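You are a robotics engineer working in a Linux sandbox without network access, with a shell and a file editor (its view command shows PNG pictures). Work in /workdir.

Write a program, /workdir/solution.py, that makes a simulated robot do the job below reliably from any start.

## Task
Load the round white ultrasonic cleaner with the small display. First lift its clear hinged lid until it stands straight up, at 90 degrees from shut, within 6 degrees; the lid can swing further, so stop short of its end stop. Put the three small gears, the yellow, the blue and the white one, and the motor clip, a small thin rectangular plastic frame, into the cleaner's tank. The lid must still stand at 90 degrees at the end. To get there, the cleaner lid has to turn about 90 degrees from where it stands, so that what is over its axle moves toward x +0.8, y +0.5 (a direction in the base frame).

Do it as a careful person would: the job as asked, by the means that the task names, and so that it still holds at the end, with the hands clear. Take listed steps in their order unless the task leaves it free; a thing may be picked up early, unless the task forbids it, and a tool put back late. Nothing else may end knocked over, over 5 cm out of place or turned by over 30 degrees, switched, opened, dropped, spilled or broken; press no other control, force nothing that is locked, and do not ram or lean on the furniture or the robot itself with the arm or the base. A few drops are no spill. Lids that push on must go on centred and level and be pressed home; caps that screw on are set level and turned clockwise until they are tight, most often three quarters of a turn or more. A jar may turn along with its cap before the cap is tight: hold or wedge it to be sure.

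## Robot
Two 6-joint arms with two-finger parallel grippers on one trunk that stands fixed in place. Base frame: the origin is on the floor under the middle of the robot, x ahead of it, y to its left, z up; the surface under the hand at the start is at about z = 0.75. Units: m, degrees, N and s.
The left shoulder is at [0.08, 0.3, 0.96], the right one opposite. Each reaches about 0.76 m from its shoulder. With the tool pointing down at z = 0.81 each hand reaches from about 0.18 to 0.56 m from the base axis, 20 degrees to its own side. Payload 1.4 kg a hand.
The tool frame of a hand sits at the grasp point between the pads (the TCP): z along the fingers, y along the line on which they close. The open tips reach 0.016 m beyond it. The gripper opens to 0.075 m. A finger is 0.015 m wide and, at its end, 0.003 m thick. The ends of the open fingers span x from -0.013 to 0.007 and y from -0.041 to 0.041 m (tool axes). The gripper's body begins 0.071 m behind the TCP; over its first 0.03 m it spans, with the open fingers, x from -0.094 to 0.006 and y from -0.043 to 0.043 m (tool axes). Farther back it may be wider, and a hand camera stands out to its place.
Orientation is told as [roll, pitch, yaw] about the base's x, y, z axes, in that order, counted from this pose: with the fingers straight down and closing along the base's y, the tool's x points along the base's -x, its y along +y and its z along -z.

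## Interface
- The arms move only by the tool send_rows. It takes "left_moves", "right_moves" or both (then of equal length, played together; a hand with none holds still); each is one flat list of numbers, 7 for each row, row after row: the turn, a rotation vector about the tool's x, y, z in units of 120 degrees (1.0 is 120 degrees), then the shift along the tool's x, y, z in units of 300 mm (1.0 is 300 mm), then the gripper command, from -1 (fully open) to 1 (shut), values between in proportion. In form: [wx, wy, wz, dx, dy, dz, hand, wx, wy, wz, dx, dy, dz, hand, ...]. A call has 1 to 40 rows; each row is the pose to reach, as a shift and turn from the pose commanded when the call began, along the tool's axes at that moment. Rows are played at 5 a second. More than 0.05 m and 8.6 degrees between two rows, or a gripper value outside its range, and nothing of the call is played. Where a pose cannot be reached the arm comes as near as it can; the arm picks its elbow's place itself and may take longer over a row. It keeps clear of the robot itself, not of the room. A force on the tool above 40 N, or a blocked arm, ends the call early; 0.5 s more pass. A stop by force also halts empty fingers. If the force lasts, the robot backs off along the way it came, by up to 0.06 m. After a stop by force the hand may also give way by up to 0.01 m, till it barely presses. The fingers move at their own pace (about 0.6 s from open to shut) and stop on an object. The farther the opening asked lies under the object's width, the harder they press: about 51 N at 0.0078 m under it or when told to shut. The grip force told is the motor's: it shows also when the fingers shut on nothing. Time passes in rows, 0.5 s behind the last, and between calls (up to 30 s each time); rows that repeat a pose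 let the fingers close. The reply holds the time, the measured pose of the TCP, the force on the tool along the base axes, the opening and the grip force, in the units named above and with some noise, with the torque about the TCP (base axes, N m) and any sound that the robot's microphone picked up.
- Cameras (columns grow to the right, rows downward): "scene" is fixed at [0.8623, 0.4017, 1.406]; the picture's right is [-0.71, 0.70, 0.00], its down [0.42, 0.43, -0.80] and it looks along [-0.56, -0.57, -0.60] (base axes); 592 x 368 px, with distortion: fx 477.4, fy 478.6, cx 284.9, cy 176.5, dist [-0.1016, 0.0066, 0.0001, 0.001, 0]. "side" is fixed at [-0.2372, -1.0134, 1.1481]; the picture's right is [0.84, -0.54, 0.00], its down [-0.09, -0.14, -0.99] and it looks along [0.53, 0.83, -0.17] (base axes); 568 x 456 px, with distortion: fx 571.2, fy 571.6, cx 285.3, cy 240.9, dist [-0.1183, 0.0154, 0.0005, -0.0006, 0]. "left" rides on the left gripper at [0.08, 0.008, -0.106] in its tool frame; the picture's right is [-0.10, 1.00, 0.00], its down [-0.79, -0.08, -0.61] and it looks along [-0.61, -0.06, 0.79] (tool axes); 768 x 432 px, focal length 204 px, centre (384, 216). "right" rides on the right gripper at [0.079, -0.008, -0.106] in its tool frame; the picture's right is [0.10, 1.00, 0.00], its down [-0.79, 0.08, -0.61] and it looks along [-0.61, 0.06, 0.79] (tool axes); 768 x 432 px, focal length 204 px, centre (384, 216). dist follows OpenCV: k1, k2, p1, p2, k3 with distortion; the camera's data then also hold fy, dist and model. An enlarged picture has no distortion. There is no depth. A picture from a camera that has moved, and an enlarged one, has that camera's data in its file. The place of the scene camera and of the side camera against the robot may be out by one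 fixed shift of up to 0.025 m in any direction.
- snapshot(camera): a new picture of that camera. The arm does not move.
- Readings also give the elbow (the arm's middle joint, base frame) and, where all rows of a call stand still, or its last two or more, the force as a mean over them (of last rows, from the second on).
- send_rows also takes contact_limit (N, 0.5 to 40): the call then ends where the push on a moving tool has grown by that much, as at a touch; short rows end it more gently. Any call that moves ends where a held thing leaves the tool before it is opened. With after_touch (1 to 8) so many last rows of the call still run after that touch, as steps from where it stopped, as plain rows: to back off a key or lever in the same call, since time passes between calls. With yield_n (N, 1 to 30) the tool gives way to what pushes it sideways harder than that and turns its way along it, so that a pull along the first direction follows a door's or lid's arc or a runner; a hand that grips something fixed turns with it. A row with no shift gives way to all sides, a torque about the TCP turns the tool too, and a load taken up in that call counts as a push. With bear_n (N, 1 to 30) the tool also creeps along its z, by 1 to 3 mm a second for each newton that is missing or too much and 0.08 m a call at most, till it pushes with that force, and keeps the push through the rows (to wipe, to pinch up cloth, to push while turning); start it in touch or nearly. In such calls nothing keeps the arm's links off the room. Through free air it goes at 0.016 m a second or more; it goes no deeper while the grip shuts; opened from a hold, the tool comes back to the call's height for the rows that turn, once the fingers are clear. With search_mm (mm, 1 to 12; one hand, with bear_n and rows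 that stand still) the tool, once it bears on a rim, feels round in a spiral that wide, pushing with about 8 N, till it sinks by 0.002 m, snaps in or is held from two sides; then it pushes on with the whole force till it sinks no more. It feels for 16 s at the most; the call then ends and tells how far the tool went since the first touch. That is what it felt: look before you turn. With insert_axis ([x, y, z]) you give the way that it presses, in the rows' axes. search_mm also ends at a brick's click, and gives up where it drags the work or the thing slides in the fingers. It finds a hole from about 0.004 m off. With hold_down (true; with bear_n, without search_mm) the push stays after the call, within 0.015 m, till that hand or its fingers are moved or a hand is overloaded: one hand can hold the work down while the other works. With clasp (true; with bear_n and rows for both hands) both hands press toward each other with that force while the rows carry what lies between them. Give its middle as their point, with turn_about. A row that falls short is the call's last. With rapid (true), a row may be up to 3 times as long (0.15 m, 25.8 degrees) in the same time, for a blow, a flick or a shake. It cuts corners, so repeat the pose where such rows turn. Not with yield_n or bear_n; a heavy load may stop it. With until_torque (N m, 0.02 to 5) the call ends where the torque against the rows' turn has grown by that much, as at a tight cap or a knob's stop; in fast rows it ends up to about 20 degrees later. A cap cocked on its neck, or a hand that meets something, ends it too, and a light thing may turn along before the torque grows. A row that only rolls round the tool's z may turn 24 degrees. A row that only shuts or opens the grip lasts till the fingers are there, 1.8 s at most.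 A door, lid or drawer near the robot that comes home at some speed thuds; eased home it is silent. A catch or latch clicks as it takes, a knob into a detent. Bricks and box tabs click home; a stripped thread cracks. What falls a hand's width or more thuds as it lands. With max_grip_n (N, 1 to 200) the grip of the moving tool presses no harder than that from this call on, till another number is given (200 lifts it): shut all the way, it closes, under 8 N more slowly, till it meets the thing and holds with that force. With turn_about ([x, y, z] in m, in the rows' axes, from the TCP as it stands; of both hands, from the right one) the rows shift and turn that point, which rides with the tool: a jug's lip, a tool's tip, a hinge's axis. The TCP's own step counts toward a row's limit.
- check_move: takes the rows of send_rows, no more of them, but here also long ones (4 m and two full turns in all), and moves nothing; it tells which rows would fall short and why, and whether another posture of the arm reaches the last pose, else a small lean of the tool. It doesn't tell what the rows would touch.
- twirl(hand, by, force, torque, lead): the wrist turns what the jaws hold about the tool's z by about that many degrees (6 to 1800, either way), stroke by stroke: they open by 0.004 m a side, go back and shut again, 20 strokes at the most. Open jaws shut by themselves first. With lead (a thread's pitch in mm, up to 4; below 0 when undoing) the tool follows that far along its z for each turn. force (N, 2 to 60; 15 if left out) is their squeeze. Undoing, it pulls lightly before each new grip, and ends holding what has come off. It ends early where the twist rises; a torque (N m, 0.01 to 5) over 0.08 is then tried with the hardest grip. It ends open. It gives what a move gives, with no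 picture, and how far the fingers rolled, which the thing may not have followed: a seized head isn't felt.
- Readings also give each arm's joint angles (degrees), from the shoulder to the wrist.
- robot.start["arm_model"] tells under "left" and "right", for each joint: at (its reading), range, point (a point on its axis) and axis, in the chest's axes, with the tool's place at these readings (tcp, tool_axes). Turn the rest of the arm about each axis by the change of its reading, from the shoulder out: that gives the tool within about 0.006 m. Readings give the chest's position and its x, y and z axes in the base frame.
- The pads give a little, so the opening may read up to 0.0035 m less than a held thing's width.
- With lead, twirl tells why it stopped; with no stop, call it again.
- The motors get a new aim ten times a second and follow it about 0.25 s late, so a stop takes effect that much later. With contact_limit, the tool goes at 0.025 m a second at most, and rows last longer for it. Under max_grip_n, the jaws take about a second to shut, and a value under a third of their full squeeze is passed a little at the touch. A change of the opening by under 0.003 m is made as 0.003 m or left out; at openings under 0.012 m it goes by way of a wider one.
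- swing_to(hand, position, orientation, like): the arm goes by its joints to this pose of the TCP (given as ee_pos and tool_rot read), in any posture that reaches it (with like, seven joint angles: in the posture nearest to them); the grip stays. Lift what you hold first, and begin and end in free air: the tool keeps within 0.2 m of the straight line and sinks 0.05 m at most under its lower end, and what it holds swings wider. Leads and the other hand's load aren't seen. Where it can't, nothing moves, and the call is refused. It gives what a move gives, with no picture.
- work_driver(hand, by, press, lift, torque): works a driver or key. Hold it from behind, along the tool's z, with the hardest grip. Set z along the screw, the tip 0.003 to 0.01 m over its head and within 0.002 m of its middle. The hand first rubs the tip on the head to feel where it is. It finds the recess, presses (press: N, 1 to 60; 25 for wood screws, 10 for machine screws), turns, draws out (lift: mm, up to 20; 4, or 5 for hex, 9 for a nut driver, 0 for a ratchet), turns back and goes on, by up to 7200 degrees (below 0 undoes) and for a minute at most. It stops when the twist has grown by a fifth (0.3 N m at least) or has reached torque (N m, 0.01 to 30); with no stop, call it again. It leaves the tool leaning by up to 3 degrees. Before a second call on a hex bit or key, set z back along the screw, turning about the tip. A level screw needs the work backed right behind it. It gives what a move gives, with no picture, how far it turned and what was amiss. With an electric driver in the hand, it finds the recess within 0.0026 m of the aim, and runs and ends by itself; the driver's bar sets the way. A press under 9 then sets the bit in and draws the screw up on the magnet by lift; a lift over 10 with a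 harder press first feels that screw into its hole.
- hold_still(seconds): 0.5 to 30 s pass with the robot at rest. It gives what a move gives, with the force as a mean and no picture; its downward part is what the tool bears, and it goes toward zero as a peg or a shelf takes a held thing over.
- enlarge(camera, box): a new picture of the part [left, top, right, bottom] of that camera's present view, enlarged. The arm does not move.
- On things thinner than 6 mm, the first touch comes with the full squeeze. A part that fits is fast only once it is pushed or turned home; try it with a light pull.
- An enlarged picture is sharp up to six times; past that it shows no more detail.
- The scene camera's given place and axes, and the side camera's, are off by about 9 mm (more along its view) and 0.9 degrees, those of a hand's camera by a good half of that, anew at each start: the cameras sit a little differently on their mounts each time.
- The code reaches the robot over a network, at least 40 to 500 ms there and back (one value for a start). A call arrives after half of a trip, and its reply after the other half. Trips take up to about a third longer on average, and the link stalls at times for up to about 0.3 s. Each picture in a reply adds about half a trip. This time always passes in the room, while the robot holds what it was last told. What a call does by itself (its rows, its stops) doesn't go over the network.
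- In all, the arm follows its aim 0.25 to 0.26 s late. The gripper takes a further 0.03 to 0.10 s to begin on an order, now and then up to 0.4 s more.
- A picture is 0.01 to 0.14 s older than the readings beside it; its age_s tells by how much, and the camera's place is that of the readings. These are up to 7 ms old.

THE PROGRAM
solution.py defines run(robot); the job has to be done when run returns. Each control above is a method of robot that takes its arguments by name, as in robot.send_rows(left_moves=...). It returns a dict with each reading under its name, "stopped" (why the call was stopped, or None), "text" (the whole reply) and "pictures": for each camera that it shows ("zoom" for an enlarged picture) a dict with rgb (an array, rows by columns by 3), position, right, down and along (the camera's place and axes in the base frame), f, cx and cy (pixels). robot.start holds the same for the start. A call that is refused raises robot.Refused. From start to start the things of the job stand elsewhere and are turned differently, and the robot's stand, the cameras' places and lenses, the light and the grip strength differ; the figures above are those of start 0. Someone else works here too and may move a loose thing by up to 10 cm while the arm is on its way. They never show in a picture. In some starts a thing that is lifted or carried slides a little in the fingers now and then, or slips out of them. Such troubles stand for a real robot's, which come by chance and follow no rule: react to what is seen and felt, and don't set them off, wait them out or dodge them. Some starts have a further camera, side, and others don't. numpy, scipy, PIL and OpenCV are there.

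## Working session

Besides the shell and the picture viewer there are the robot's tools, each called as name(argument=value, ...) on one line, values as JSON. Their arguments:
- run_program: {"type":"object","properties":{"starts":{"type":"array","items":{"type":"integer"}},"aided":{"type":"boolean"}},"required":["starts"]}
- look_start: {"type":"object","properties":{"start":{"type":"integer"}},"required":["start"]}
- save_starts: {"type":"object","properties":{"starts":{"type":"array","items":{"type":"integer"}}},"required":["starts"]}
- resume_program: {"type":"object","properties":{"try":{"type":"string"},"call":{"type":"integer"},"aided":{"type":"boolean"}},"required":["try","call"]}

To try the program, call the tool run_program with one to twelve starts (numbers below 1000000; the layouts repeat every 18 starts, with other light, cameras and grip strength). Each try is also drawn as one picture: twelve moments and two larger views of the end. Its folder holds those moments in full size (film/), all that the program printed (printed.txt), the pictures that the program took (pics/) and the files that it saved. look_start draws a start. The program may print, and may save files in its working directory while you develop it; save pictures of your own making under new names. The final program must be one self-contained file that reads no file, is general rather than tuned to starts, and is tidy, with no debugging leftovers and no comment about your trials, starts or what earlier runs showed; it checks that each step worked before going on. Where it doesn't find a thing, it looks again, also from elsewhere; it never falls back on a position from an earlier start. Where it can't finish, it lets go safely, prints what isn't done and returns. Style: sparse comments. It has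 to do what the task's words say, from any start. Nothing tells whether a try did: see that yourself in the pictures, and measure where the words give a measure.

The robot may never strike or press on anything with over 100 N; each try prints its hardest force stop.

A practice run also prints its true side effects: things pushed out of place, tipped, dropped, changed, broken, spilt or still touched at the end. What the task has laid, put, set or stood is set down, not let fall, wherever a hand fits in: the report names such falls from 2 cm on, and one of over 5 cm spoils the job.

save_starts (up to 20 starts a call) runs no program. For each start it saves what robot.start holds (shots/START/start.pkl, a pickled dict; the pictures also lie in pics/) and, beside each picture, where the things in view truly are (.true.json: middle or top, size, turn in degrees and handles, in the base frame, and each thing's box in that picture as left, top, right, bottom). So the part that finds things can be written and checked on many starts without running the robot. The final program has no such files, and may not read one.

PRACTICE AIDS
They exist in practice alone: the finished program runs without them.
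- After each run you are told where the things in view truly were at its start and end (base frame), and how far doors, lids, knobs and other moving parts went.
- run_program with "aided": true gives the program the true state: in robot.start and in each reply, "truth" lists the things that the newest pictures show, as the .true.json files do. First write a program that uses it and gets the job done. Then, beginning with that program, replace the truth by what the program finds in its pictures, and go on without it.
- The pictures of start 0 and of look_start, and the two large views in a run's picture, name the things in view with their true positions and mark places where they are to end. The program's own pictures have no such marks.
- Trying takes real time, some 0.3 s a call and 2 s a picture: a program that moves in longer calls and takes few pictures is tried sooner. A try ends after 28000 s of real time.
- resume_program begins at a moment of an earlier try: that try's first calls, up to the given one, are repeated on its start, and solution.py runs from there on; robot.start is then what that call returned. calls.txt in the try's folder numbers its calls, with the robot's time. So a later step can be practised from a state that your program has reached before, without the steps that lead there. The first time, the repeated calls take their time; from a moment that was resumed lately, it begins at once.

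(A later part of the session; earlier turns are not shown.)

run_program(starts=[213,231,216,217,218,219,220,221])

```text
start 213: the program ran to its end; ended at 506 s after 176 calls; force stops 0; side effects: none; picture: runs/035_start213/film.png
truly, at the start (base frame, m): cleaner lid middle [0.417, 0.045, 0.842], turned to -0.0 degrees (shut 0.0, open 105.0); spur gear middle [0.404, -0.214, 0.753], turned -168.0 degrees; ultrasonic cleaner middle [0.406, 0.032, 0.794], turned -41.0 degrees; spur gear middle [0.388, -0.275, 0.753], turned 22.0 degrees; spur gear middle [0.535, -0.154, 0.753], turned -167.0 degrees; motor clip middle [0.244, -0.19, 0.753], turned -93.0 degrees; car power switch middle [0.432, -0.314, 0.8], slid to 0.0 (shut 0.0, open 0.008); running chassis front left wheel middle [0.409, -0.292, 0.79], turned to 0.0 degrees (shut 0.0, open 360.0); running chassis middle [0.456, -0.321, 0.791], turned 25.0 degrees; running chassis front right wheel middle [0.463, -0.267, 0.79], turned to 0.0 degrees (shut 0.0, open 360.0); running chassis drive gear middle [0.466, -0.342, 0.791], turned to 0.0 degrees (shut 0.0, open 360.0); running chassis rear left wheel middle [0.449, -0.377, 0.79], turned to 0.0 degrees (shut 0.0, open 360.0); pit stand middle [0.456, -0.322, 0.765], turned 25.0 degrees; running chassis rear right wheel middle [0.503, -0.352, 0.79], turned to 0.0 degrees (shut 0.0, open 360.0); sponge middle [0.301, -0.279, 0.762]; ultrasonic cleaner plug middle [0.513, 0.159, 0.793], turned -45.0 degrees
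truly, at the end (base frame, m): cleaner lid middle [0.463, 0.099, 0.91], turned to 90.0 degrees (shut 0.0, open 105.0); spur gear middle [0.425, 0.069, 0.787], turned 148.0 degrees; ultrasonic cleaner middle [0.406, 0.032, 0.794], turned -41.0 degrees; spur gear middle [0.432, 0.054, 0.787], turned 11.0 degrees; spur gear middle [0.452, 0.055, 0.787], turned 150.0 degrees; motor clip middle [0.436, 0.06, 0.789], turned 36.0 degrees; car power switch middle [0.433, -0.313, 0.8], slid to 0.0 (shut 0.0, open 0.008); running chassis front left wheel middle [0.412, -0.289, 0.79], turned to -3.0 degrees (shut 0.0, open 360.0); running chassis middle [0.457, -0.321, 0.791], turned 22.0 degrees; running chassis front right wheel middle [0.467, -0.267, 0.79], turned to -3.0 degrees (shut 0.0, open 360.0); running chassis drive gear middle [0.466, -0.342, 0.791], turned to -6.0 degrees (shut 0.0, open 360.0); running chassis pinion gear middle [0.458, -0.354, 0.79], turned to -13.8 degrees (shut 0.0, open 360.0); running chassis rear left wheel middle [0.447, -0.376, 0.79], turned to -3.0 degrees (shut 0.0, open 360.0); pit stand middle [0.456, -0.322, 0.765], turned 25.0 degrees; running chassis rear right wheel middle [0.502, -0.354, 0.79], turned to -3.0 degrees (shut 0.0, open 360.0); sponge middle [0.301, -0.279, 0.762]
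truly, parts that move: cleaner lid turns from 0 (shut) to 105 (open) degrees: -0 at the start, -0 to 90 on the way, 90 at the end; car power switch slides from 0 (shut) to 8 (open) mm: 0 at the start, 0 to 0 on the way, 0 at the end; running chassis front left wheel turns from 0 (shut) to 360 (open) degrees: 0 at the start, -3 to 0 on the way, -3 at the end; running chassis front right wheel turns from 0 (shut) to 360 (open) degrees: 0 at the start, -3 to 0 on the way, -3 at the end; running chassis drive gear turns from 0 (shut) to 360 (open) degrees: 0 at the start, -6 to 0 on the way, -6 at the end; running chassis rear left wheel turns from 0 (shut) to 360 (open) degrees: 0 at the start, -3 to 0 on the way, -3 at the end; running chassis rear right wheel turns from 0 (shut) to 360 (open) degrees: 0 at the start, -3 to 0 on the way, -3 at the end; running chassis pinion gear turns from 0 (shut) to 360 (open) degrees: 0 at the start, -13.8 to 0 on the way, -13.8 at the end
clock 506 cpu 153 pics 57 mb 527 ['KIN right 89.5', 'LID 88.5 true None', ' row 3 (right hand): held thing left too', 'motor clip has been moved pick<load<fetc', 'LID 89.0 true None']

start 231: the program ran to its end; ended at 409 s after 166 calls; force stops 0; side effects: none; picture: runs/035_start231/film.png
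truly, at the start (base frame, m): cleaner lid middle [0.417, 0.045, 0.842], turned to -0.0 degrees (shut 0.0, open 105.0); spur gear middle [0.404, -0.214, 0.753], turned -168.0 degrees; ultrasonic cleaner middle [0.406, 0.032, 0.794], turned -41.0 degrees; spur gear middle [0.388, -0.275, 0.753], turned 22.0 degrees; spur gear middle [0.535, -0.154, 0.753], turned -167.0 degrees; motor clip middle [0.244, -0.19, 0.753], turned -93.0 degrees; car power switch middle [0.432, -0.314, 0.8], slid to 0.0 (shut 0.0, open 0.008); running chassis front left wheel middle [0.409, -0.292, 0.79], turned to 0.0 degrees (shut 0.0, open 360.0); running chassis middle [0.456, -0.321, 0.791], turned 25.0 degrees; running chassis front right wheel middle [0.463, -0.267, 0.79], turned to 0.0 degrees (shut 0.0, open 360.0); running chassis drive gear middle [0.466, -0.342, 0.791], turned to 0.0 degrees (shut 0.0, open 360.0); running chassis pinion gear middle [0.459, -0.355, 0.79], turned to 0.0 degrees (shut 0.0, open 360.0); running chassis rear left wheel middle [0.449, -0.377, 0.79], turned to 0.0 degrees (shut 0.0, open 360.0); pit stand middle [0.456, -0.322, 0.765], turned 25.0 degrees; running chassis rear right wheel middle [0.503, -0.352, 0.79], turned to 0.0 degrees (shut 0.0, open 360.0); sponge middle [0.301, -0.279, 0.762]
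truly, at the end (base frame, m): cleaner lid middle [0.464, 0.1, 0.91], turned to 91.8 degrees (shut 0.0, open 105.0); spur gear middle [0.441, 0.071, 0.787], turned 119.0 degrees; ultrasonic cleaner middle [0.406, 0.032, 0.794], turned -41.0 degrees; spur gear middle [0.455, 0.061, 0.787], turned -32.0 degrees; spur gear middle [0.443, 0.051, 0.787], turned 150.0 degrees; motor clip middle [0.444, 0.059, 0.789], turned 30.0 degrees; car power switch middle [0.432, -0.314, 0.8], slid to 0.0 (shut 0.0, open 0.008); running chassis front left wheel middle [0.409, -0.292, 0.79], turned to 0.0 degrees (shut 0.0, open 360.0); running chassis middle [0.456, -0.321, 0.791], turned 25.0 degrees; running chassis front right wheel middle [0.463, -0.267, 0.79], turned to 0.0 degrees (shut 0.0, open 360.0); running chassis drive gear middle [0.466, -0.342, 0.791], turned to 0.0 degrees (shut 0.0, open 360.0); running chassis pinion gear middle [0.459, -0.355, 0.79], turned to 0.0 degrees (shut 0.0, open 360.0); running chassis rear left wheel middle [0.449, -0.377, 0.79], turned to 0.0 degrees (shut 0.0, open 360.0); pit stand middle [0.456, -0.322, 0.765], turned 25.0 degrees; running chassis rear right wheel middle [0.503, -0.352, 0.79], turned to 0.0 degrees (shut 0.0, open 360.0); sponge middle [0.301, -0.279, 0.762]
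truly, parts that move: cleaner lid turns from 0 (shut) to 105 (open) degrees: -0 at the start, -0 to 91.8 on the way, 91.8 at the end; car power switch slides from 0 (shut) to 8 (open) mm: 0 at the start, 0 to 0 on the way, 0 at the end; running chassis front left wheel turns from 0 (shut) to 360 (open) degrees: 0 at the start, 0 to 0 on the way, 0 at the end; running chassis front right wheel turns from 0 (shut) to 360 (open) degrees: 0 at the start, 0 to 0 on the way, 0 at the end; running chassis drive gear turns from 0 (shut) to 360 (open) degrees: 0 at the start, 0 to 0 on the way, 0 at the end; running chassis pinion gear turns from 0 (shut) to 360 (open) degrees: 0 at the start, 0 to 0 on the way, 0 at the end; running chassis rear left wheel turns from 0 (shut) to 360 (open) degrees: 0 at the start, 0 to 0 on the way, 0 at the end; running chassis rear right wheel turns from 0 (shut) to 360 (open) degrees: 0 at the start, 0 to 0 on the way, 0 at the end
Not done: setting the motor clip down (it slipped from the fingers into the tank)
clock 409 cpu 141 pics 56 mb 490 ['KIN right 90.5', 'LID 90.5 true None', 'fingers missed blue gear pick<load<fetch', ' row 5 (right hand): held thing left too', 'LID 91.0 true None', 'LID 90.0 true None']

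start 216: the program ran to its end; ended at 377 s after 134 calls; force stops 0; side effects: none; picture: runs/035_start216/film.png
truly, at the start (base frame, m): cleaner lid middle [0.499, 0.027, 0.845], turned to -0.0 degrees (shut 0.0, open 105.0); spur gear middle [0.462, -0.197, 0.753], turned -39.0 degrees; ultrasonic cleaner middle [0.486, 0.019, 0.796], turned -57.0 degrees; spur gear middle [0.513, -0.211, 0.753], turned 167.0 degrees; spur gear middle [0.603, -0.221, 0.753], turned 25.0 degrees; motor clip middle [0.301, -0.156, 0.753], turned -137.0 degrees; sponge middle [0.407, -0.315, 0.762]; running chassis front left wheel middle [0.515, -0.327, 0.79], turned to 0.0 degrees (shut 0.0, open 360.0); car power switch middle [0.538, -0.35, 0.8], slid to 0.0 (shut 0.0, open 0.008); running chassis middle [0.562, -0.357, 0.791], turned 25.0 degrees; running chassis front right wheel middle [0.569, -0.302, 0.79], turned to 0.0 degrees (shut 0.0, open 360.0); running chassis pinion gear middle [0.565, -0.39, 0.79], turned to 0.0 degrees (shut 0.0, open 360.0); running chassis drive gear middle [0.573, -0.377, 0.791], turned to 0.0 degrees (shut 0.0, open 360.0); pit stand middle [0.562, -0.357, 0.765], turned 25.0 degrees; running chassis rear left wheel middle [0.555, -0.412, 0.79], turned to 0.0 degrees (shut 0.0, open 360.0); running chassis rear right wheel middle [0.609, -0.387, 0.79], turned to 0.0 degrees (shut 0.0, open 360.0)
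truly, at the end (base frame, m): cleaner lid middle [0.556, 0.064, 0.916], turned to 90.5 degrees (shut 0.0, open 105.0); spur gear middle [0.53, 0.044, 0.791], turned 47.0 degrees; ultrasonic cleaner middle [0.486, 0.02, 0.795], turned -58.0 degrees; spur gear middle [0.514, 0.054, 0.791], turned 111.0 degrees; spur gear middle [0.52, 0.02, 0.79], turned -28.0 degrees; motor clip middle [0.524, 0.045, 0.791], turned 20.0 degrees; sponge middle [0.407, -0.315, 0.762]; running chassis front left wheel middle [0.515, -0.327, 0.79], turned to 0.0 degrees (shut 0.0, open 360.0); car power switch middle [0.538, -0.35, 0.8], slid to 0.0 (shut 0.0, open 0.008); running chassis middle [0.562, -0.357, 0.791], turned 25.0 degrees; running chassis front right wheel middle [0.569, -0.302, 0.79], turned to 0.0 degrees (shut 0.0, open 360.0); running chassis pinion gear middle [0.565, -0.39, 0.79], turned to 0.0 degrees (shut 0.0, open 360.0); running chassis drive gear middle [0.573, -0.377, 0.791], turned to 0.0 degrees (shut 0.0, open 360.0); pit stand middle [0.562, -0.357, 0.765], turned 25.0 degrees; running chassis rear left wheel middle [0.555, -0.412, 0.79], turned to 0.0 degrees (shut 0.0, open 360.0); running chassis rear right wheel middle [0.609, -0.387, 0.79], turned to 0.0 degrees (shut 0.0, open 360.0)
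truly, parts that move: cleaner lid turns from 0 (shut) to 105 (open) degrees: -0 at the start, -0 to 91 on the way, 90.5 at the end; running chassis front left wheel turns from 0 (shut) to 360 (open) degrees: 0 at the start, 0 to 0 on the way, 0 at the end; car power switch slides from 0 (shut) to 8 (open) mm: 0 at the start, 0 to 0 on the way, 0 at the end; running chassis front right wheel turns from 0 (shut) to 360 (open) degrees: 0 at the start, 0 to 0 on the way, 0 at the end; running chassis pinion gear turns from 0 (shut) to 360 (open) degrees: 0 at the start, 0 to 0 on the way, 0 at the end; running chassis drive gear turns from 0 (shut) to 360 (open) degrees: 0 at the start, 0 to 0 on the way, 0 at the end; running chassis rear left wheel turns from 0 (shut) to 360 (open) degrees: 0 at the start, 0 to 0 on the way, 0 at the end; running chassis rear right wheel turns from 0 (shut) to 360 (open) degrees: 0 at the start, 0 to 0 on the way, 0 at the end
clock 377 cpu 129 pics 45 mb 450 ['KIN right 91.2', 'LID 90.5 true None', 'LID 89.5 true None']

start 217: the program ran to its end; ended at 441 s after 150 calls; force stops 1, the hardest at 40 N; side effects: none; picture: runs/035_start217/film.png
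truly, at the start (base frame, m): cleaner lid middle [0.448, 0.08, 0.842], turned to -0.0 degrees (shut 0.0, open 105.0); spur gear middle [0.602, -0.134, 0.753], turned -150.0 degrees; ultrasonic cleaner middle [0.439, 0.066, 0.794], turned -35.0 degrees; spur gear middle [0.409, -0.153, 0.753], turned -167.0 degrees; spur gear middle [0.532, -0.216, 0.753], turned -43.0 degrees; motor clip middle [0.447, -0.242, 0.753], turned 117.0 degrees; sponge middle [0.371, -0.279, 0.762]; running chassis front left wheel middle [0.48, -0.292, 0.79], turned to 0.0 degrees (shut 0.0, open 360.0); car power switch middle [0.502, -0.314, 0.8], slid to 0.0 (shut 0.0, open 0.008); running chassis middle [0.527, -0.321, 0.791], turned 25.0 degrees; running chassis front right wheel middle [0.534, -0.267, 0.79], turned to 0.0 degrees (shut 0.0, open 360.0); running chassis pinion gear middle [0.53, -0.355, 0.79], turned to 0.0 degrees (shut 0.0, open 360.0); running chassis rear left wheel middle [0.52, -0.377, 0.79], turned to 0.0 degrees (shut 0.0, open 360.0); running chassis drive gear middle [0.537, -0.342, 0.791], turned to 0.0 degrees (shut 0.0, open 360.0); pit stand middle [0.527, -0.322, 0.765], turned 25.0 degrees; running chassis rear right wheel middle [0.574, -0.352, 0.79], turned to 0.0 degrees (shut 0.0, open 360.0)
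truly, at the end (base frame, m): cleaner lid middle [0.489, 0.139, 0.91], turned to 90.6 degrees (shut 0.0, open 105.0); spur gear middle [0.455, 0.095, 0.788], turned 158.0 degrees; ultrasonic cleaner middle [0.438, 0.066, 0.794], turned -35.0 degrees; spur gear middle [0.484, 0.089, 0.788], turned 148.0 degrees; spur gear middle [0.468, 0.08, 0.788], turned -54.0 degrees; motor clip middle [0.463, 0.099, 0.789], turned 65.0 degrees; sponge middle [0.371, -0.279, 0.762]; running chassis front left wheel middle [0.48, -0.292, 0.79], turned to 0.0 degrees (shut 0.0, open 360.0); car power switch middle [0.502, -0.314, 0.8], slid to 0.0 (shut 0.0, open 0.008); running chassis middle [0.527, -0.321, 0.791], turned 25.0 degrees; running chassis front right wheel middle [0.534, -0.267, 0.79], turned to 0.0 degrees (shut 0.0, open 360.0); running chassis rear left wheel middle [0.52, -0.377, 0.79], turned to 0.0 degrees (shut 0.0, open 360.0); running chassis drive gear middle [0.537, -0.342, 0.791], turned to 0.0 degrees (shut 0.0, open 360.0); pit stand middle [0.527, -0.322, 0.765], turned 25.0 degrees; running chassis rear right wheel middle [0.574, -0.352, 0.79], turned to 0.0 degrees (shut 0.0, open 360.0); ultrasonic cleaner cord middle [0.528, 0.133, 0.779]
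truly, parts that move: cleaner lid turns from 0 (shut) to 105 (open) degrees: -0 at the start, -0 to 90.7 on the way, 90.6 at the end; running chassis front left wheel turns from 0 (shut) to 360 (open) degrees: 0 at the start, 0 to 0 on the way, 0 at the end; car power switch slides from 0 (shut) to 8 (open) mm: 0 at the start, 0 to 0 on the way, 0 at the end; running chassis front right wheel turns from 0 (shut) to 360 (open) degrees: 0 at the start, 0 to 0 on the way, 0 at the end; running chassis pinion gear turns from 0 (shut) to 360 (open) degrees: 0 at the start, 0 to 0 on the way, 0 at the end; running chassis rear left wheel turns from 0 (shut) to 360 (open) degrees: 0 at the start, 0 to 0 on the way, 0 at the end; running chassis drive gear turns from 0 (shut) to 360 (open) degrees: 0 at the start, 0 to 0 on the way, 0 at the end; running chassis rear right wheel turns from 0 (shut) to 360 (open) degrees: 0 at the start, 0 to 0 on the way, 0 at the end
clock 441 cpu 134 pics 50 mb 467 ['KIN right 90.5', 'LID 90.0 true None', ' row 23 (right hand): force on tool pass', 'LID 90.0 true None']

start 218: the program ran to its end; ended at 427 s after 167 calls; force stops 0; side effects: none; picture: runs/035_start218/film.png
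truly, at the start (base frame, m): cleaner lid middle [0.482, 0.053, 0.842], turned to -0.0 degrees (shut 0.0, open 105.0); spur gear middle [0.549, -0.083, 0.753], turned 107.0 degrees; ultrasonic cleaner middle [0.465, 0.054, 0.794], turned -93.0 degrees; spur gear middle [0.551, -0.254, 0.753], turned -43.0 degrees; spur gear middle [0.45, -0.127, 0.753], turned -55.0 degrees; motor clip middle [0.292, -0.169, 0.753], turned 18.0 degrees; running chassis front left wheel middle [0.48, -0.292, 0.79], turned to 0.0 degrees (shut 0.0, open 360.0); sponge middle [0.371, -0.279, 0.762]; car power switch middle [0.502, -0.314, 0.8], slid to 0.0 (shut 0.0, open 0.008); running chassis middle [0.527, -0.321, 0.791], turned 25.0 degrees; running chassis front right wheel middle [0.534, -0.267, 0.79], turned to 0.0 degrees (shut 0.0, open 360.0); running chassis pinion gear middle [0.53, -0.355, 0.79], turned to 0.0 degrees (shut 0.0, open 360.0); running chassis rear left wheel middle [0.52, -0.377, 0.79], turned to 0.0 degrees (shut 0.0, open 360.0); running chassis drive gear middle [0.537, -0.342, 0.791], turned to 0.0 degrees (shut 0.0, open 360.0); pit stand middle [0.527, -0.322, 0.765], turned 25.0 degrees; running chassis rear right wheel middle [0.574, -0.352, 0.79], turned to 0.0 degrees (shut 0.0, open 360.0)
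truly, at the end (base frame, m): cleaner lid middle [0.552, 0.049, 0.91], turned to 90.0 degrees (shut 0.0, open 105.0); spur gear middle [0.499, 0.046, 0.787], turned 151.0 degrees; ultrasonic cleaner middle [0.464, 0.054, 0.794], turned -93.0 degrees; spur gear middle [0.494, 0.072, 0.787], turned 0.0 degrees; spur gear middle [0.509, 0.06, 0.787], turned 0.0 degrees; motor clip middle [0.503, 0.072, 0.79], turned -106.0 degrees; running chassis front left wheel middle [0.48, -0.293, 0.79], turned to -1.1 degrees (shut 0.0, open 360.0); sponge middle [0.371, -0.279, 0.762]; car power switch middle [0.502, -0.315, 0.8], slid to 0.0 (shut 0.0, open 0.008); running chassis middle [0.526, -0.322, 0.791], turned 25.0 degrees; running chassis front right wheel middle [0.533, -0.267, 0.79], turned to -1.1 degrees (shut 0.0, open 360.0); running chassis rear left wheel middle [0.52, -0.378, 0.79], turned to -1.1 degrees (shut 0.0, open 360.0); running chassis drive gear middle [0.537, -0.343, 0.791], turned to -2.1 degrees (shut 0.0, open 360.0); pit stand middle [0.527, -0.322, 0.765], turned 25.0 degrees; running chassis rear right wheel middle [0.574, -0.352, 0.79], turned to -1.1 degrees (shut 0.0, open 360.0); ultrasonic cleaner plug middle [0.583, 0.159, 0.793], turned -45.0 degrees
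truly, parts that move: cleaner lid turns from 0 (shut) to 105 (open) degrees: -0 at the start, -0 to 90 on the way, 90 at the end; running chassis front left wheel turns from 0 (shut) to 360 (open) degrees: 0 at the start, -1.1 to 0.3 on the way, -1.1 at the end; car power switch slides from 0 (shut) to 8 (open) mm: 0 at the start, 0 to 0 on the way, 0 at the end; running chassis front right wheel turns from 0 (shut) to 360 (open) degrees: 0 at the start, -1.1 to 0.3 on the way, -1.1 at the end; running chassis pinion gear turns from 0 (shut) to 360 (open) degrees: 0 at the start, -4.9 to 1.4 on the way, -4.9 at the end; running chassis rear left wheel turns from 0 (shut) to 360 (open) degrees: 0 at the start, -1.1 to 0.3 on the way, -1.1 at the end; running chassis drive gear turns from 0 (shut) to 360 (open) degrees: 0 at the start, -2.1 to 0.6 on the way, -2.1 at the end; running chassis rear right wheel turns from 0 (shut) to 360 (open) degrees: 0 at the start, -1.1 to 0.3 on the way, -1.1 at the end
clock 427 cpu 151 pics 54 mb 478 ['KIN right 89.7', 'LID 88.0 true None', ' row 10 (right hand): held thing left to', 'LID 89.5 true None']

start 219: the program ran to its end; ended at 353 s after 137 calls; force stops 0; side effects: none; picture: runs/035_start219/film.png
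truly, at the start (base frame, m): cleaner lid middle [0.434, 0.023, 0.842], turned to -0.0 degrees (shut 0.0, open 105.0); spur gear middle [0.518, -0.144, 0.753], turned 162.0 degrees; ultrasonic cleaner middle [0.419, 0.013, 0.794], turned -57.0 degrees; spur gear middle [0.387, -0.168, 0.753], turned 176.0 degrees; spur gear middle [0.588, -0.27, 0.753], turned -27.0 degrees; motor clip middle [0.24, -0.205, 0.753], turned -30.0 degrees; running chassis front left wheel middle [0.445, -0.327, 0.79], turned to 0.0 degrees (shut 0.0, open 360.0); car power switch middle [0.467, -0.35, 0.8], slid to 0.0 (shut 0.0, open 0.008); sponge middle [0.336, -0.315, 0.762]; running chassis front right wheel middle [0.499, -0.302, 0.79], turned to 0.0 degrees (shut 0.0, open 360.0); running chassis middle [0.491, -0.357, 0.791], turned 25.0 degrees; running chassis drive gear middle [0.502, -0.377, 0.791], turned to 0.0 degrees (shut 0.0, open 360.0); pit stand middle [0.491, -0.357, 0.765], turned 25.0 degrees; running chassis rear left wheel middle [0.484, -0.412, 0.79], turned to 0.0 degrees (shut 0.0, open 360.0); running chassis rear right wheel middle [0.538, -0.387, 0.79], turned to 0.0 degrees (shut 0.0, open 360.0); ultrasonic cleaner plug middle [0.548, 0.124, 0.793], turned -45.0 degrees
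truly, at the end (base frame, m): cleaner lid middle [0.493, 0.061, 0.91], turned to 89.6 degrees (shut 0.0, open 105.0); spur gear middle [0.418, 0.004, 0.787], turned 161.0 degrees; ultrasonic cleaner middle [0.419, 0.013, 0.794], turned -57.0 degrees; spur gear middle [0.438, 0.038, 0.787], turned -97.0 degrees; spur gear middle [0.468, 0.03, 0.787], turned -73.0 degrees; motor clip middle [0.454, 0.029, 0.792], turned 29.0 degrees; running chassis front left wheel middle [0.445, -0.327, 0.79], turned to 0.0 degrees (shut 0.0, open 360.0); car power switch middle [0.467, -0.35, 0.8], slid to 0.0 (shut 0.0, open 0.008); sponge middle [0.336, -0.315, 0.762]; running chassis front right wheel middle [0.499, -0.302, 0.79], turned to 0.0 degrees (shut 0.0, open 360.0); running chassis middle [0.491, -0.357, 0.791], turned 25.0 degrees; running chassis drive gear middle [0.502, -0.377, 0.791], turned to 0.0 degrees (shut 0.0, open 360.0); running chassis pinion gear middle [0.495, -0.39, 0.79], turned to 0.0 degrees (shut 0.0, open 360.0); pit stand middle [0.491, -0.357, 0.765], turned 25.0 degrees; running chassis rear left wheel middle [0.484, -0.412, 0.79], turned to 0.0 degrees (shut 0.0, open 360.0); running chassis rear right wheel middle [0.538, -0.387, 0.79], turned to 0.0 degrees (shut 0.0, open 360.0)
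truly, parts that move: cleaner lid turns from 0 (shut) to 105 (open) degrees: -0 at the start, -0 to 89.6 on the way, 89.6 at the end; running chassis front left wheel turns from 0 (shut) to 360 (open) degrees: 0 at the start, 0 to 0 on the way, 0 at the end; car power switch slides from 0 (shut) to 8 (open) mm: 0 at the start, 0 to 0 on the way, 0 at the end; running chassis front right wheel turns from 0 (shut) to 360 (open) degrees: 0 at the start, 0 to 0 on the way, 0 at the end; running chassis drive gear turns from 0 (shut) to 360 (open) degrees: 0 at the start, 0 to 0 on the way, 0 at the end; running chassis rear left wheel turns from 0 (shut) to 360 (open) degrees: 0 at the start, 0 to 0 on the way, 0 at the end; running chassis rear right wheel turns from 0 (shut) to 360 (open) degrees: 0 at the start, 0 to 0 on the way, 0 at the end; cleaner start button slides from 0 (shut) to 2 (open) mm: -0 at the start, -0 to -0 on the way, -0 at the end
clock 353 cpu 122 pics 44 mb 441 ['KIN right 89.8', 'LID 89.0 true None', 'LID 89.0 true None']

start 220: the program ran to its end; ended at 350 s after 133 calls; force stops 0; side effects: none; picture: runs/035_start220/film.png
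truly, at the start (base frame, m): cleaner lid middle [0.492, 0.071, 0.842], turned to -0.0 degrees (shut 0.0, open 105.0); spur gear middle [0.485, -0.127, 0.753], turned 156.0 degrees; ultrasonic cleaner middle [0.481, 0.057, 0.794], turned -36.0 degrees; spur gear middle [0.529, -0.199, 0.753], turned -131.0 degrees; spur gear middle [0.642, -0.182, 0.753], turned -117.0 degrees; motor clip middle [0.378, -0.057, 0.753], turned 107.0 degrees; sponge middle [0.407, -0.244, 0.762]; running chassis front left wheel middle [0.515, -0.256, 0.79], turned to 0.0 degrees (shut 0.0, open 360.0); running chassis rear left wheel middle [0.555, -0.342, 0.79], turned to 0.0 degrees (shut 0.0, open 360.0); running chassis middle [0.562, -0.286, 0.791], turned 25.0 degrees; running chassis drive gear middle [0.573, -0.306, 0.791], turned to 0.0 degrees (shut 0.0, open 360.0); pit stand middle [0.562, -0.286, 0.765], turned 25.0 degrees; running chassis front right wheel middle [0.569, -0.231, 0.79], turned to 0.0 degrees (shut 0.0, open 360.0); running chassis rear right wheel middle [0.609, -0.316, 0.79], turned to 0.0 degrees (shut 0.0, open 360.0); ultrasonic cleaner cord middle [0.564, 0.158, 0.775]; ultrasonic cleaner plug middle [0.619, 0.194, 0.793], turned -45.0 degrees
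truly, at the end (base frame, m): cleaner lid middle [0.533, 0.128, 0.91], turned to 90.4 degrees (shut 0.0, open 105.0); spur gear middle [0.497, 0.095, 0.787], turned 108.0 degrees; ultrasonic cleaner middle [0.481, 0.057, 0.794], turned -36.0 degrees; spur gear middle [0.498, 0.068, 0.787], turned 129.0 degrees; spur gear middle [0.523, 0.093, 0.787], turned -138.0 degrees; motor clip middle [0.495, 0.097, 0.787], turned -147.0 degrees; sponge middle [0.407, -0.244, 0.762]; running chassis front left wheel middle [0.515, -0.256, 0.79], turned to 0.0 degrees (shut 0.0, open 360.0); running chassis rear left wheel middle [0.555, -0.342, 0.79], turned to 0.0 degrees (shut 0.0, open 360.0); running chassis middle [0.562, -0.286, 0.791], turned 25.0 degrees; running chassis drive gear middle [0.573, -0.306, 0.791], turned to 0.0 degrees (shut 0.0, open 360.0); pit stand middle [0.562, -0.286, 0.765], turned 25.0 degrees; running chassis front right wheel middle [0.569, -0.231, 0.79], turned to 0.0 degrees (shut 0.0, open 360.0); running chassis rear right wheel middle [0.609, -0.316, 0.79], turned to 0.0 degrees (shut 0.0, open 360.0); ultrasonic cleaner cord middle [0.564, 0.158, 0.775]; ultrasonic cleaner plug middle [0.619, 0.194, 0.793], turned -45.0 degrees
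truly, parts that move: cleaner lid turns from 0 (shut) to 105 (open) degrees: -0 at the start, -0 to 90.4 on the way, 90.4 at the end; running chassis front left wheel turns from 0 (shut) to 360 (open) degrees: 0 at the start, 0 to 0 on the way, 0 at the end; running chassis rear left wheel turns from 0 (shut) to 360 (open) degrees: 0 at the start, 0 to 0 on the way, 0 at the end; running chassis drive gear turns from 0 (shut) to 360 (open) degrees: 0 at the start, 0 to 0 on the way, 0 at the end; running chassis front right wheel turns from 0 (shut) to 360 (open) degrees: 0 at the start, 0 to 0 on the way, 0 at the end; running chassis rear right wheel turns from 0 (shut) to 360 (open) degrees: 0 at the start, 0 to 0 on the way, 0 at the end; car power switch slides from 0 (shut) to 8 (open) mm: 0 at the start, 0 to 0 on the way, 0 at the end; running chassis pinion gear turns from 0 (shut) to 360 (open) degrees: 0 at the start, 0 to 0 on the way, 0 at the end
clock 350 cpu 122 pics 44 mb 442 ['KIN right 89.4', 'LID 88.5 true None', 'LID 89.5 true None']

start 221: the program ran to its end; ended at 404 s after 149 calls; force stops 0; side effects: none; picture: runs/035_start221/film.png
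truly, at the start (base frame, m): cleaner lid middle [0.493, 0.081, 0.842], turned to -0.0 degrees (shut 0.0, open 105.0); spur gear middle [0.543, -0.13, 0.753], turned -110.0 degrees; ultrasonic cleaner middle [0.501, 0.066, 0.794], turned 25.0 degrees; spur gear middle [0.482, -0.253, 0.753], turned -67.0 degrees; spur gear middle [0.546, -0.197, 0.753], turned 158.0 degrees; motor clip middle [0.349, -0.147, 0.753], turned -179.0 degrees; running chassis front left wheel middle [0.48, -0.292, 0.79], turned to 0.0 degrees (shut 0.0, open 360.0); sponge middle [0.371, -0.279, 0.762]; car power switch middle [0.502, -0.314, 0.8], slid to 0.0 (shut 0.0, open 0.008); running chassis middle [0.527, -0.321, 0.791], turned 25.0 degrees; running chassis front right wheel middle [0.534, -0.267, 0.79], turned to 0.0 degrees (shut 0.0, open 360.0); running chassis pinion gear middle [0.53, -0.355, 0.79], turned to 0.0 degrees (shut 0.0, open 360.0); running chassis rear left wheel middle [0.52, -0.377, 0.79], turned to 0.0 degrees (shut 0.0, open 360.0); running chassis drive gear middle [0.537, -0.342, 0.791], turned to 0.0 degrees (shut 0.0, open 360.0); pit stand middle [0.527, -0.322, 0.765], turned 25.0 degrees; running chassis rear right wheel middle [0.574, -0.352, 0.79], turned to 0.0 degrees (shut 0.0, open 360.0)
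truly, at the end (base frame, m): cleaner lid middle [0.463, 0.147, 0.91], turned to 91.6 degrees (shut 0.0, open 105.0); spur gear middle [0.519, 0.09, 0.787], turned -103.0 degrees; ultrasonic cleaner middle [0.501, 0.065, 0.794], turned 25.0 degrees; spur gear middle [0.507, 0.077, 0.787], turned -157.0 degrees; spur gear middle [0.502, 0.112, 0.787], turned -179.0 degrees; motor clip middle [0.51, 0.101, 0.794], turned 118.0 degrees; sponge middle [0.371, -0.279, 0.762]; running chassis front left wheel middle [0.48, -0.292, 0.79], turned to 0.0 degrees (shut 0.0, open 360.0); car power switch middle [0.502, -0.314, 0.8], slid to 0.0 (shut 0.0, open 0.008); running chassis middle [0.527, -0.321, 0.791], turned 25.0 degrees; running chassis front right wheel middle [0.534, -0.267, 0.79], turned to 0.0 degrees (shut 0.0, open 360.0); running chassis rear left wheel middle [0.52, -0.377, 0.79], turned to 0.0 degrees (shut 0.0, open 360.0); running chassis drive gear middle [0.537, -0.342, 0.791], turned to 0.0 degrees (shut 0.0, open 360.0); pit stand middle [0.527, -0.322, 0.765], turned 25.0 degrees; running chassis rear right wheel middle [0.574, -0.352, 0.79], turned to 0.0 degrees (shut 0.0, open 360.0); ultrasonic cleaner cord middle [0.511, 0.146, 0.782]
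truly, parts that move: cleaner lid turns from 0 (shut) to 105 (open) degrees: -0 at the start, -0 to 91.6 on the way, 91.6 at the end; running chassis front left wheel turns from 0 (shut) to 360 (open) degrees: 0 at the start, 0 to 0 on the way, 0 at the end; car power switch slides from 0 (shut) to 8 (open) mm: 0 at the start, 0 to 0 on the way, 0 at the end; running chassis front right wheel turns from 0 (shut) to 360 (open) degrees: 0 at the start, 0 to 0 on the way, 0 at the end; running chassis pinion gear turns from 0 (shut) to 360 (open) degrees: 0 at the start, 0 to 0 on the way, 0 at the end; running chassis rear left wheel turns from 0 (shut) to 360 (open) degrees: 0 at the start, 0 to 0 on the way, 0 at the end; running chassis drive gear turns from 0 (shut) to 360 (open) degrees: 0 at the start, 0 to 0 on the way, 0 at the end; running chassis rear right wheel turns from 0 (shut) to 360 (open) degrees: 0 at the start, 0 to 0 on the way, 0 at the end
clock 404 cpu 139 pics 53 mb 477 ['KIN left 90.6', 'LID 91.0 true None', 'LID 90.5 true None']
```

```bash
cd /workdir && for s in 231 217 213 218; do echo "=== $s"; grep -v "drift\|via \|shift " runs/035_start$s/trace.txt | cut -c1-140 | grep -B9 -A7 "TROUBLE" | grep -v "z8[34][0-9]$"; done
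```

```text
=== 231
  plan_grasp right gap 7 open 32 y-25 t40 l0
  locate#25 blue gear 0.85 [ 392.6 -272.9] off [ 0.  -0.2] links 7 el 39 z750
   go close_in<pick<load miss [ 2.3 -1.9 -3.6] F [-9.2, -1.0, 13.2] w31.9 t175
   go close_in<pick<load miss [ 1.6 -0.1  1. ] F [2.1, 0.7, -1.8] w31.9 t176
   go close_in<pick<load miss [ 2.4 -0.8 -3.4] F [-7.7, -0.1, 10.6] w31.9 t179
   jaws 0.0 -> 0.0 4.5 N
   jaws 0.0 -> 0.0 4.7 N
   jaws 31.8 -> 31.9 0.1 N
   go withdraw<pick<load miss [-0.6 -0.6 -1.3] F [1.1, -0.5, -2.5] w31.9 t192
TROUBLE fingers missed blue gear pick<load<fetch
  locate#28 blue gear 0.00 [ 355.2 -300.8] off [-25. -25.] links 7 el 70 z750
  locate#30 blue gear 0.81 [ 398.6 -195.9] off [-1.2 -0.5] links 7 el 68 z750
  plan_grasp right gap 27 open 32 y17 t10 l0
   go pick<load<fetch miss [0.5 0.4 0.7] F [0.4, 0.5, 2.1] w31.9 t212
  locate#32 blue gear 0.86 [ 398.6 -195.6] off [0.  0.3] links 7 el 54 z750
   go close_in<pick<load miss [ 1.3  0.5 -5.1] F [-0.9, -0.1, 4.8] w31.9 t218
   jaws 0.0 -> 14.8 4.7 N
--
  locate#46 motor clip 1.84 [ 251.8 -189.1] off [ 0. -1.] links 7 el 72 z750
   go close_in<pick<load miss [ 0.9  0.7 -5.1] F [-1.1, -0.9, 8.2] w49.0 t335
   jaws 0.0 -> 31.9 4.0 N
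   jaws 0.0 -> 31.5 27.7 N
   go withdraw<pick<load miss [-0.6 -1.   0.7] F [-0.4, 0.8, -2.1] w31.5 t345
  plan_placing right gap 4 open 36 y139 t13 l-17
  way [ 39.5 -87.2  65.    3.1 -25.7  65.    2.3 -18.9  47.    0.    0.   15. ]
   entry miss [ 0.1 -0.9 -0.2] [-2.8, -3.9, 0.6]
  STOP stopped in row 5 (right hand): the held thing left the tool; the commanded pose is now the [0.1, -0.2, 0.6]
TROUBLE  row 5 (right hand): held thing left tool; commanded pose is now measu play<play<send
   jaws 0.0 -> 0.0 0.7 N
   jaws 36.5 -> 36.9 0.4 N
   go withdraw<recover<attempt miss [1.1 0.3 3.1] F [0.4, 0.8, -1.6] w36.9 t371
   lidview#48 72.5 score 1.5 rival 1.1 [ 2.1  2.1 30.5]
   lidview#49 91.0 score 1.4 rival 1.2 [ 0.7  8.1 27.5]
LID 91.0 true None
  locate#51 motor clip 0.85 [452.   62.8] off [30.5 15. ] links 7 el 73 z781
=== 217
   go close_in<set_down<load miss [0.8 0.8 0.6] F [-2.1, -3.3, 1.9] w15.2 t297
   jaws 20.2 -> 20.1 0.0 N
   go withdraw<set_down<load miss [ 0.7 -0.5  3.7] F [-2.7, -3.6, -2.8] w20.1 t303
  locate#35 white gear 0.72 [476.6  89.9] off [19.7  0.3] links 7 el 77 z781
  tank#35 let go [15.8 -1.4 11.9] new [-11.4  16.2]
  locate#37 motor clip 1.29 [ 454.9 -234.6] off [-2.  -1.5] links 7 el 73 z750
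  plan_grasp right gap 6 open 52 y21 t45 l0
  locate#39 motor clip 1.37 [ 454.9 -233.6] off [0. 1.] links 7 el 38 z750
  STOP stopped in row 23 (right hand): the force on the tool passed its limit at 40 N (the readin [-1.1, 0.2, -0.1]
TROUBLE  row 23 (right hand): force on tool passed its limit at 40 N (readings play<play<send
   go withdraw<recover<attempt miss [ 1.3 -2.8 -0.7] F [-0.6, 1.2, -3.6] w52.1 t339
  locate#42 motor clip 0.97 [ 454.6 -233.5] off [-1.   0.5] links 7 el 71 z750
  plan_grasp right gap 6 open 41 y34 t5 l-0
   go pick<load<fetch miss [ 1.3  0.8 -0. ] F [0.0, 0.0, 2.4] w42.2 t366
  locate#44 motor clip 1.91 [ 455.1 -234.5] off [ 0.5 -1. ] links 7 el 61 z750
   go close_in<pick<load miss [ 2.9  0.5 -6. ] F [2.3, 1.1, 5.9] w42.2 t373
   go close_in<pick<load miss [-0.8 -0.6  1.8] F [0.7, -0.2, -2.1] w42.2 t375
=== 213
  locate#21 yellow gear 0.77 [430.3  68.5] off [ 8.2 20.7] links 7 el 74 z781
  tank#21 let go [ 5.  19.6 14.2] new [-21.1  -7.3]
  locate#23 blue gear 0.65 [ 393.4 -273. ] off [-0.2 -0.2] links 7 el 83 z750
  plan_grasp right gap 4 open 32 y-13 t35 l0
   go pick<load<fetch miss [ 2.2 -2.1  2.7] F [-2.5, -1.1, 1.0] w32.0 t199
  locate#25 blue gear 0.89 [ 393.4 -273.3] off [ 0.  -0.2] links 7 el 40 z750
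   go close_in<pick<load miss [ 1.9 -0.7 -3.9] F [-6.8, 0.5, 10.1] w32.0 t207
   jaws 0.0 -> 14.7 4.0 N
  STOP stopped in row 3 (right hand): the held thing left the tool; the commanded pose is now the [0.1, 0.8, 2.1]
TROUBLE  row 3 (right hand): held thing left tool; commanded pose is now measu play<play<send
   jaws 31.8 -> 32.0 0.2 N
   go withdraw<recover<attempt miss [ 0.5 -0.2 -0.7] F [0.4, -1.8, -3.1] w32.0 t221
  locate#27 blue gear 0.00 [ 357.  -302.6] off [-25. -25.] links 7 el 69 z750
  locate#27 blue gear 0.78 [ 406.5 -276.6] off [1.5 0. ] links 7 el 64 z750
  plan_grasp right gap -2 open 32 y-14 t40 l0
  locate#29 blue gear 0.08 [ 398.5 -264.3] off [-8.  12.2] links 7 el 61 z750
  plan_grasp right gap -1 open 32 y-14 t40 l0
--
   go close_in<set_down<load miss [1.4 1.6 0.2] F [-2.2, -1.7, 1.9] w15.4 t371
   jaws 20.4 -> 20.2 0.2 N
   go withdraw<set_down<load miss [-0.  -0.2  2.9] F [0.1, 0.6, -1.8] w20.2 t377
  locate#43 white gear 0.54 [456.   57.2] off [34.   9.5] links 7 el 80 z781
  tank#43 let go [30.3  9.1 14.7] new [-29.4  19.6]
  locate#45 motor clip 1.46 [ 251.9 -188.9] off [1. 0.] links 7 el 77 z750
  plan_grasp right gap 11 open 49 y-6 t-10 l-0
   go pick<load<fetch miss [1.  0.7 0.3] F [1.5, -1.1, 1.3] w49.3 t402
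  locate#47 motor clip 0.10 [ 255.9 -202.9] off [  4. -14.] links 7 el 72 z750
TROUBLE motor clip has been moved pick<load<fetch
   go withdraw<recover<attempt miss [ 0.6 -1.5 -0. ] F [-1.5, 0.3, -1.3] w49.3 t408
  locate#50 motor clip 1.44 [ 292.5 -146.2] off [1. 0.] links 7 el 74 z750
  plan_grasp right gap 36 open 48 y75 t10 l-0
   go pick<load<fetch miss [1.2 1.8 1.4] F [0.9, 0.1, 1.3] w49.3 t430
  locate#52 motor clip 2.13 [ 292.5 -145.2] off [0. 1.] links 7 el 55 z750
   go close_in<pick<load miss [ 1.3  2.6 -4.4] F [-2.2, -2.2, 9.1] w49.0 t437
   go close_in<pick<load miss [-0.1 -0.6 -0.1] F [0.3, -1.0, -1.9] w49.3 t439
=== 218
   go pick<load<fetch miss [0.3 2.  1. ] F [0.1, -1.6, 0.6] w48.2 t308
  locate#41 motor clip 2.13 [ 293.6 -166.7] off [0. 0.] links 7 el 55 z750
   go close_in<pick<load miss [ 1.4  2.2 -4.5] F [-1.4, -2.2, 8.8] w48.1 t315
   jaws 0.0 -> 31.8 6.3 N
   jaws 0.0 -> 31.4 27.0 N
   go withdraw<pick<load miss [ 0.1 -1.  -0.5] F [-0.7, 1.4, -2.2] w31.3 t324
  plan_placing right gap 6 open 36 y84 t17 l-13
  way [-51.5 -88.1  62.8 -27.3 -16.3  62.8 -24.1 -14.4  44.8   0.    0.   15. ]
  STOP stopped in row 10 (right hand): the held thing left the tool; the commanded pose is now th [0.0, 0.8, 0.5]
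TROUBLE  row 10 (right hand): held thing left tool; commanded pose is now meas play<play<send
   jaws 0.0 -> 0.0 0.0 N
  locate#43 motor clip 0.35 [496.5  62.3] off [12. 10.] links 7 el 75 z781
  locate#45 motor clip 0.46 [517.   51.8] off [32.5 -0.5] links 7 el 67 z781
  tank#45 let go [-36.  -93.1  89.1] new None
  locate#47 motor clip 2.61 [406.2 -27.4] off [-0.5 -1. ] links 7 el 72 z750
  plan_grasp right gap 11 open 58 y68 t40 l-0
   go pick<load<fetch miss [2.4 1.7 2.2] F [-1.3, -0.6, 1.9] w58.0 t367
```

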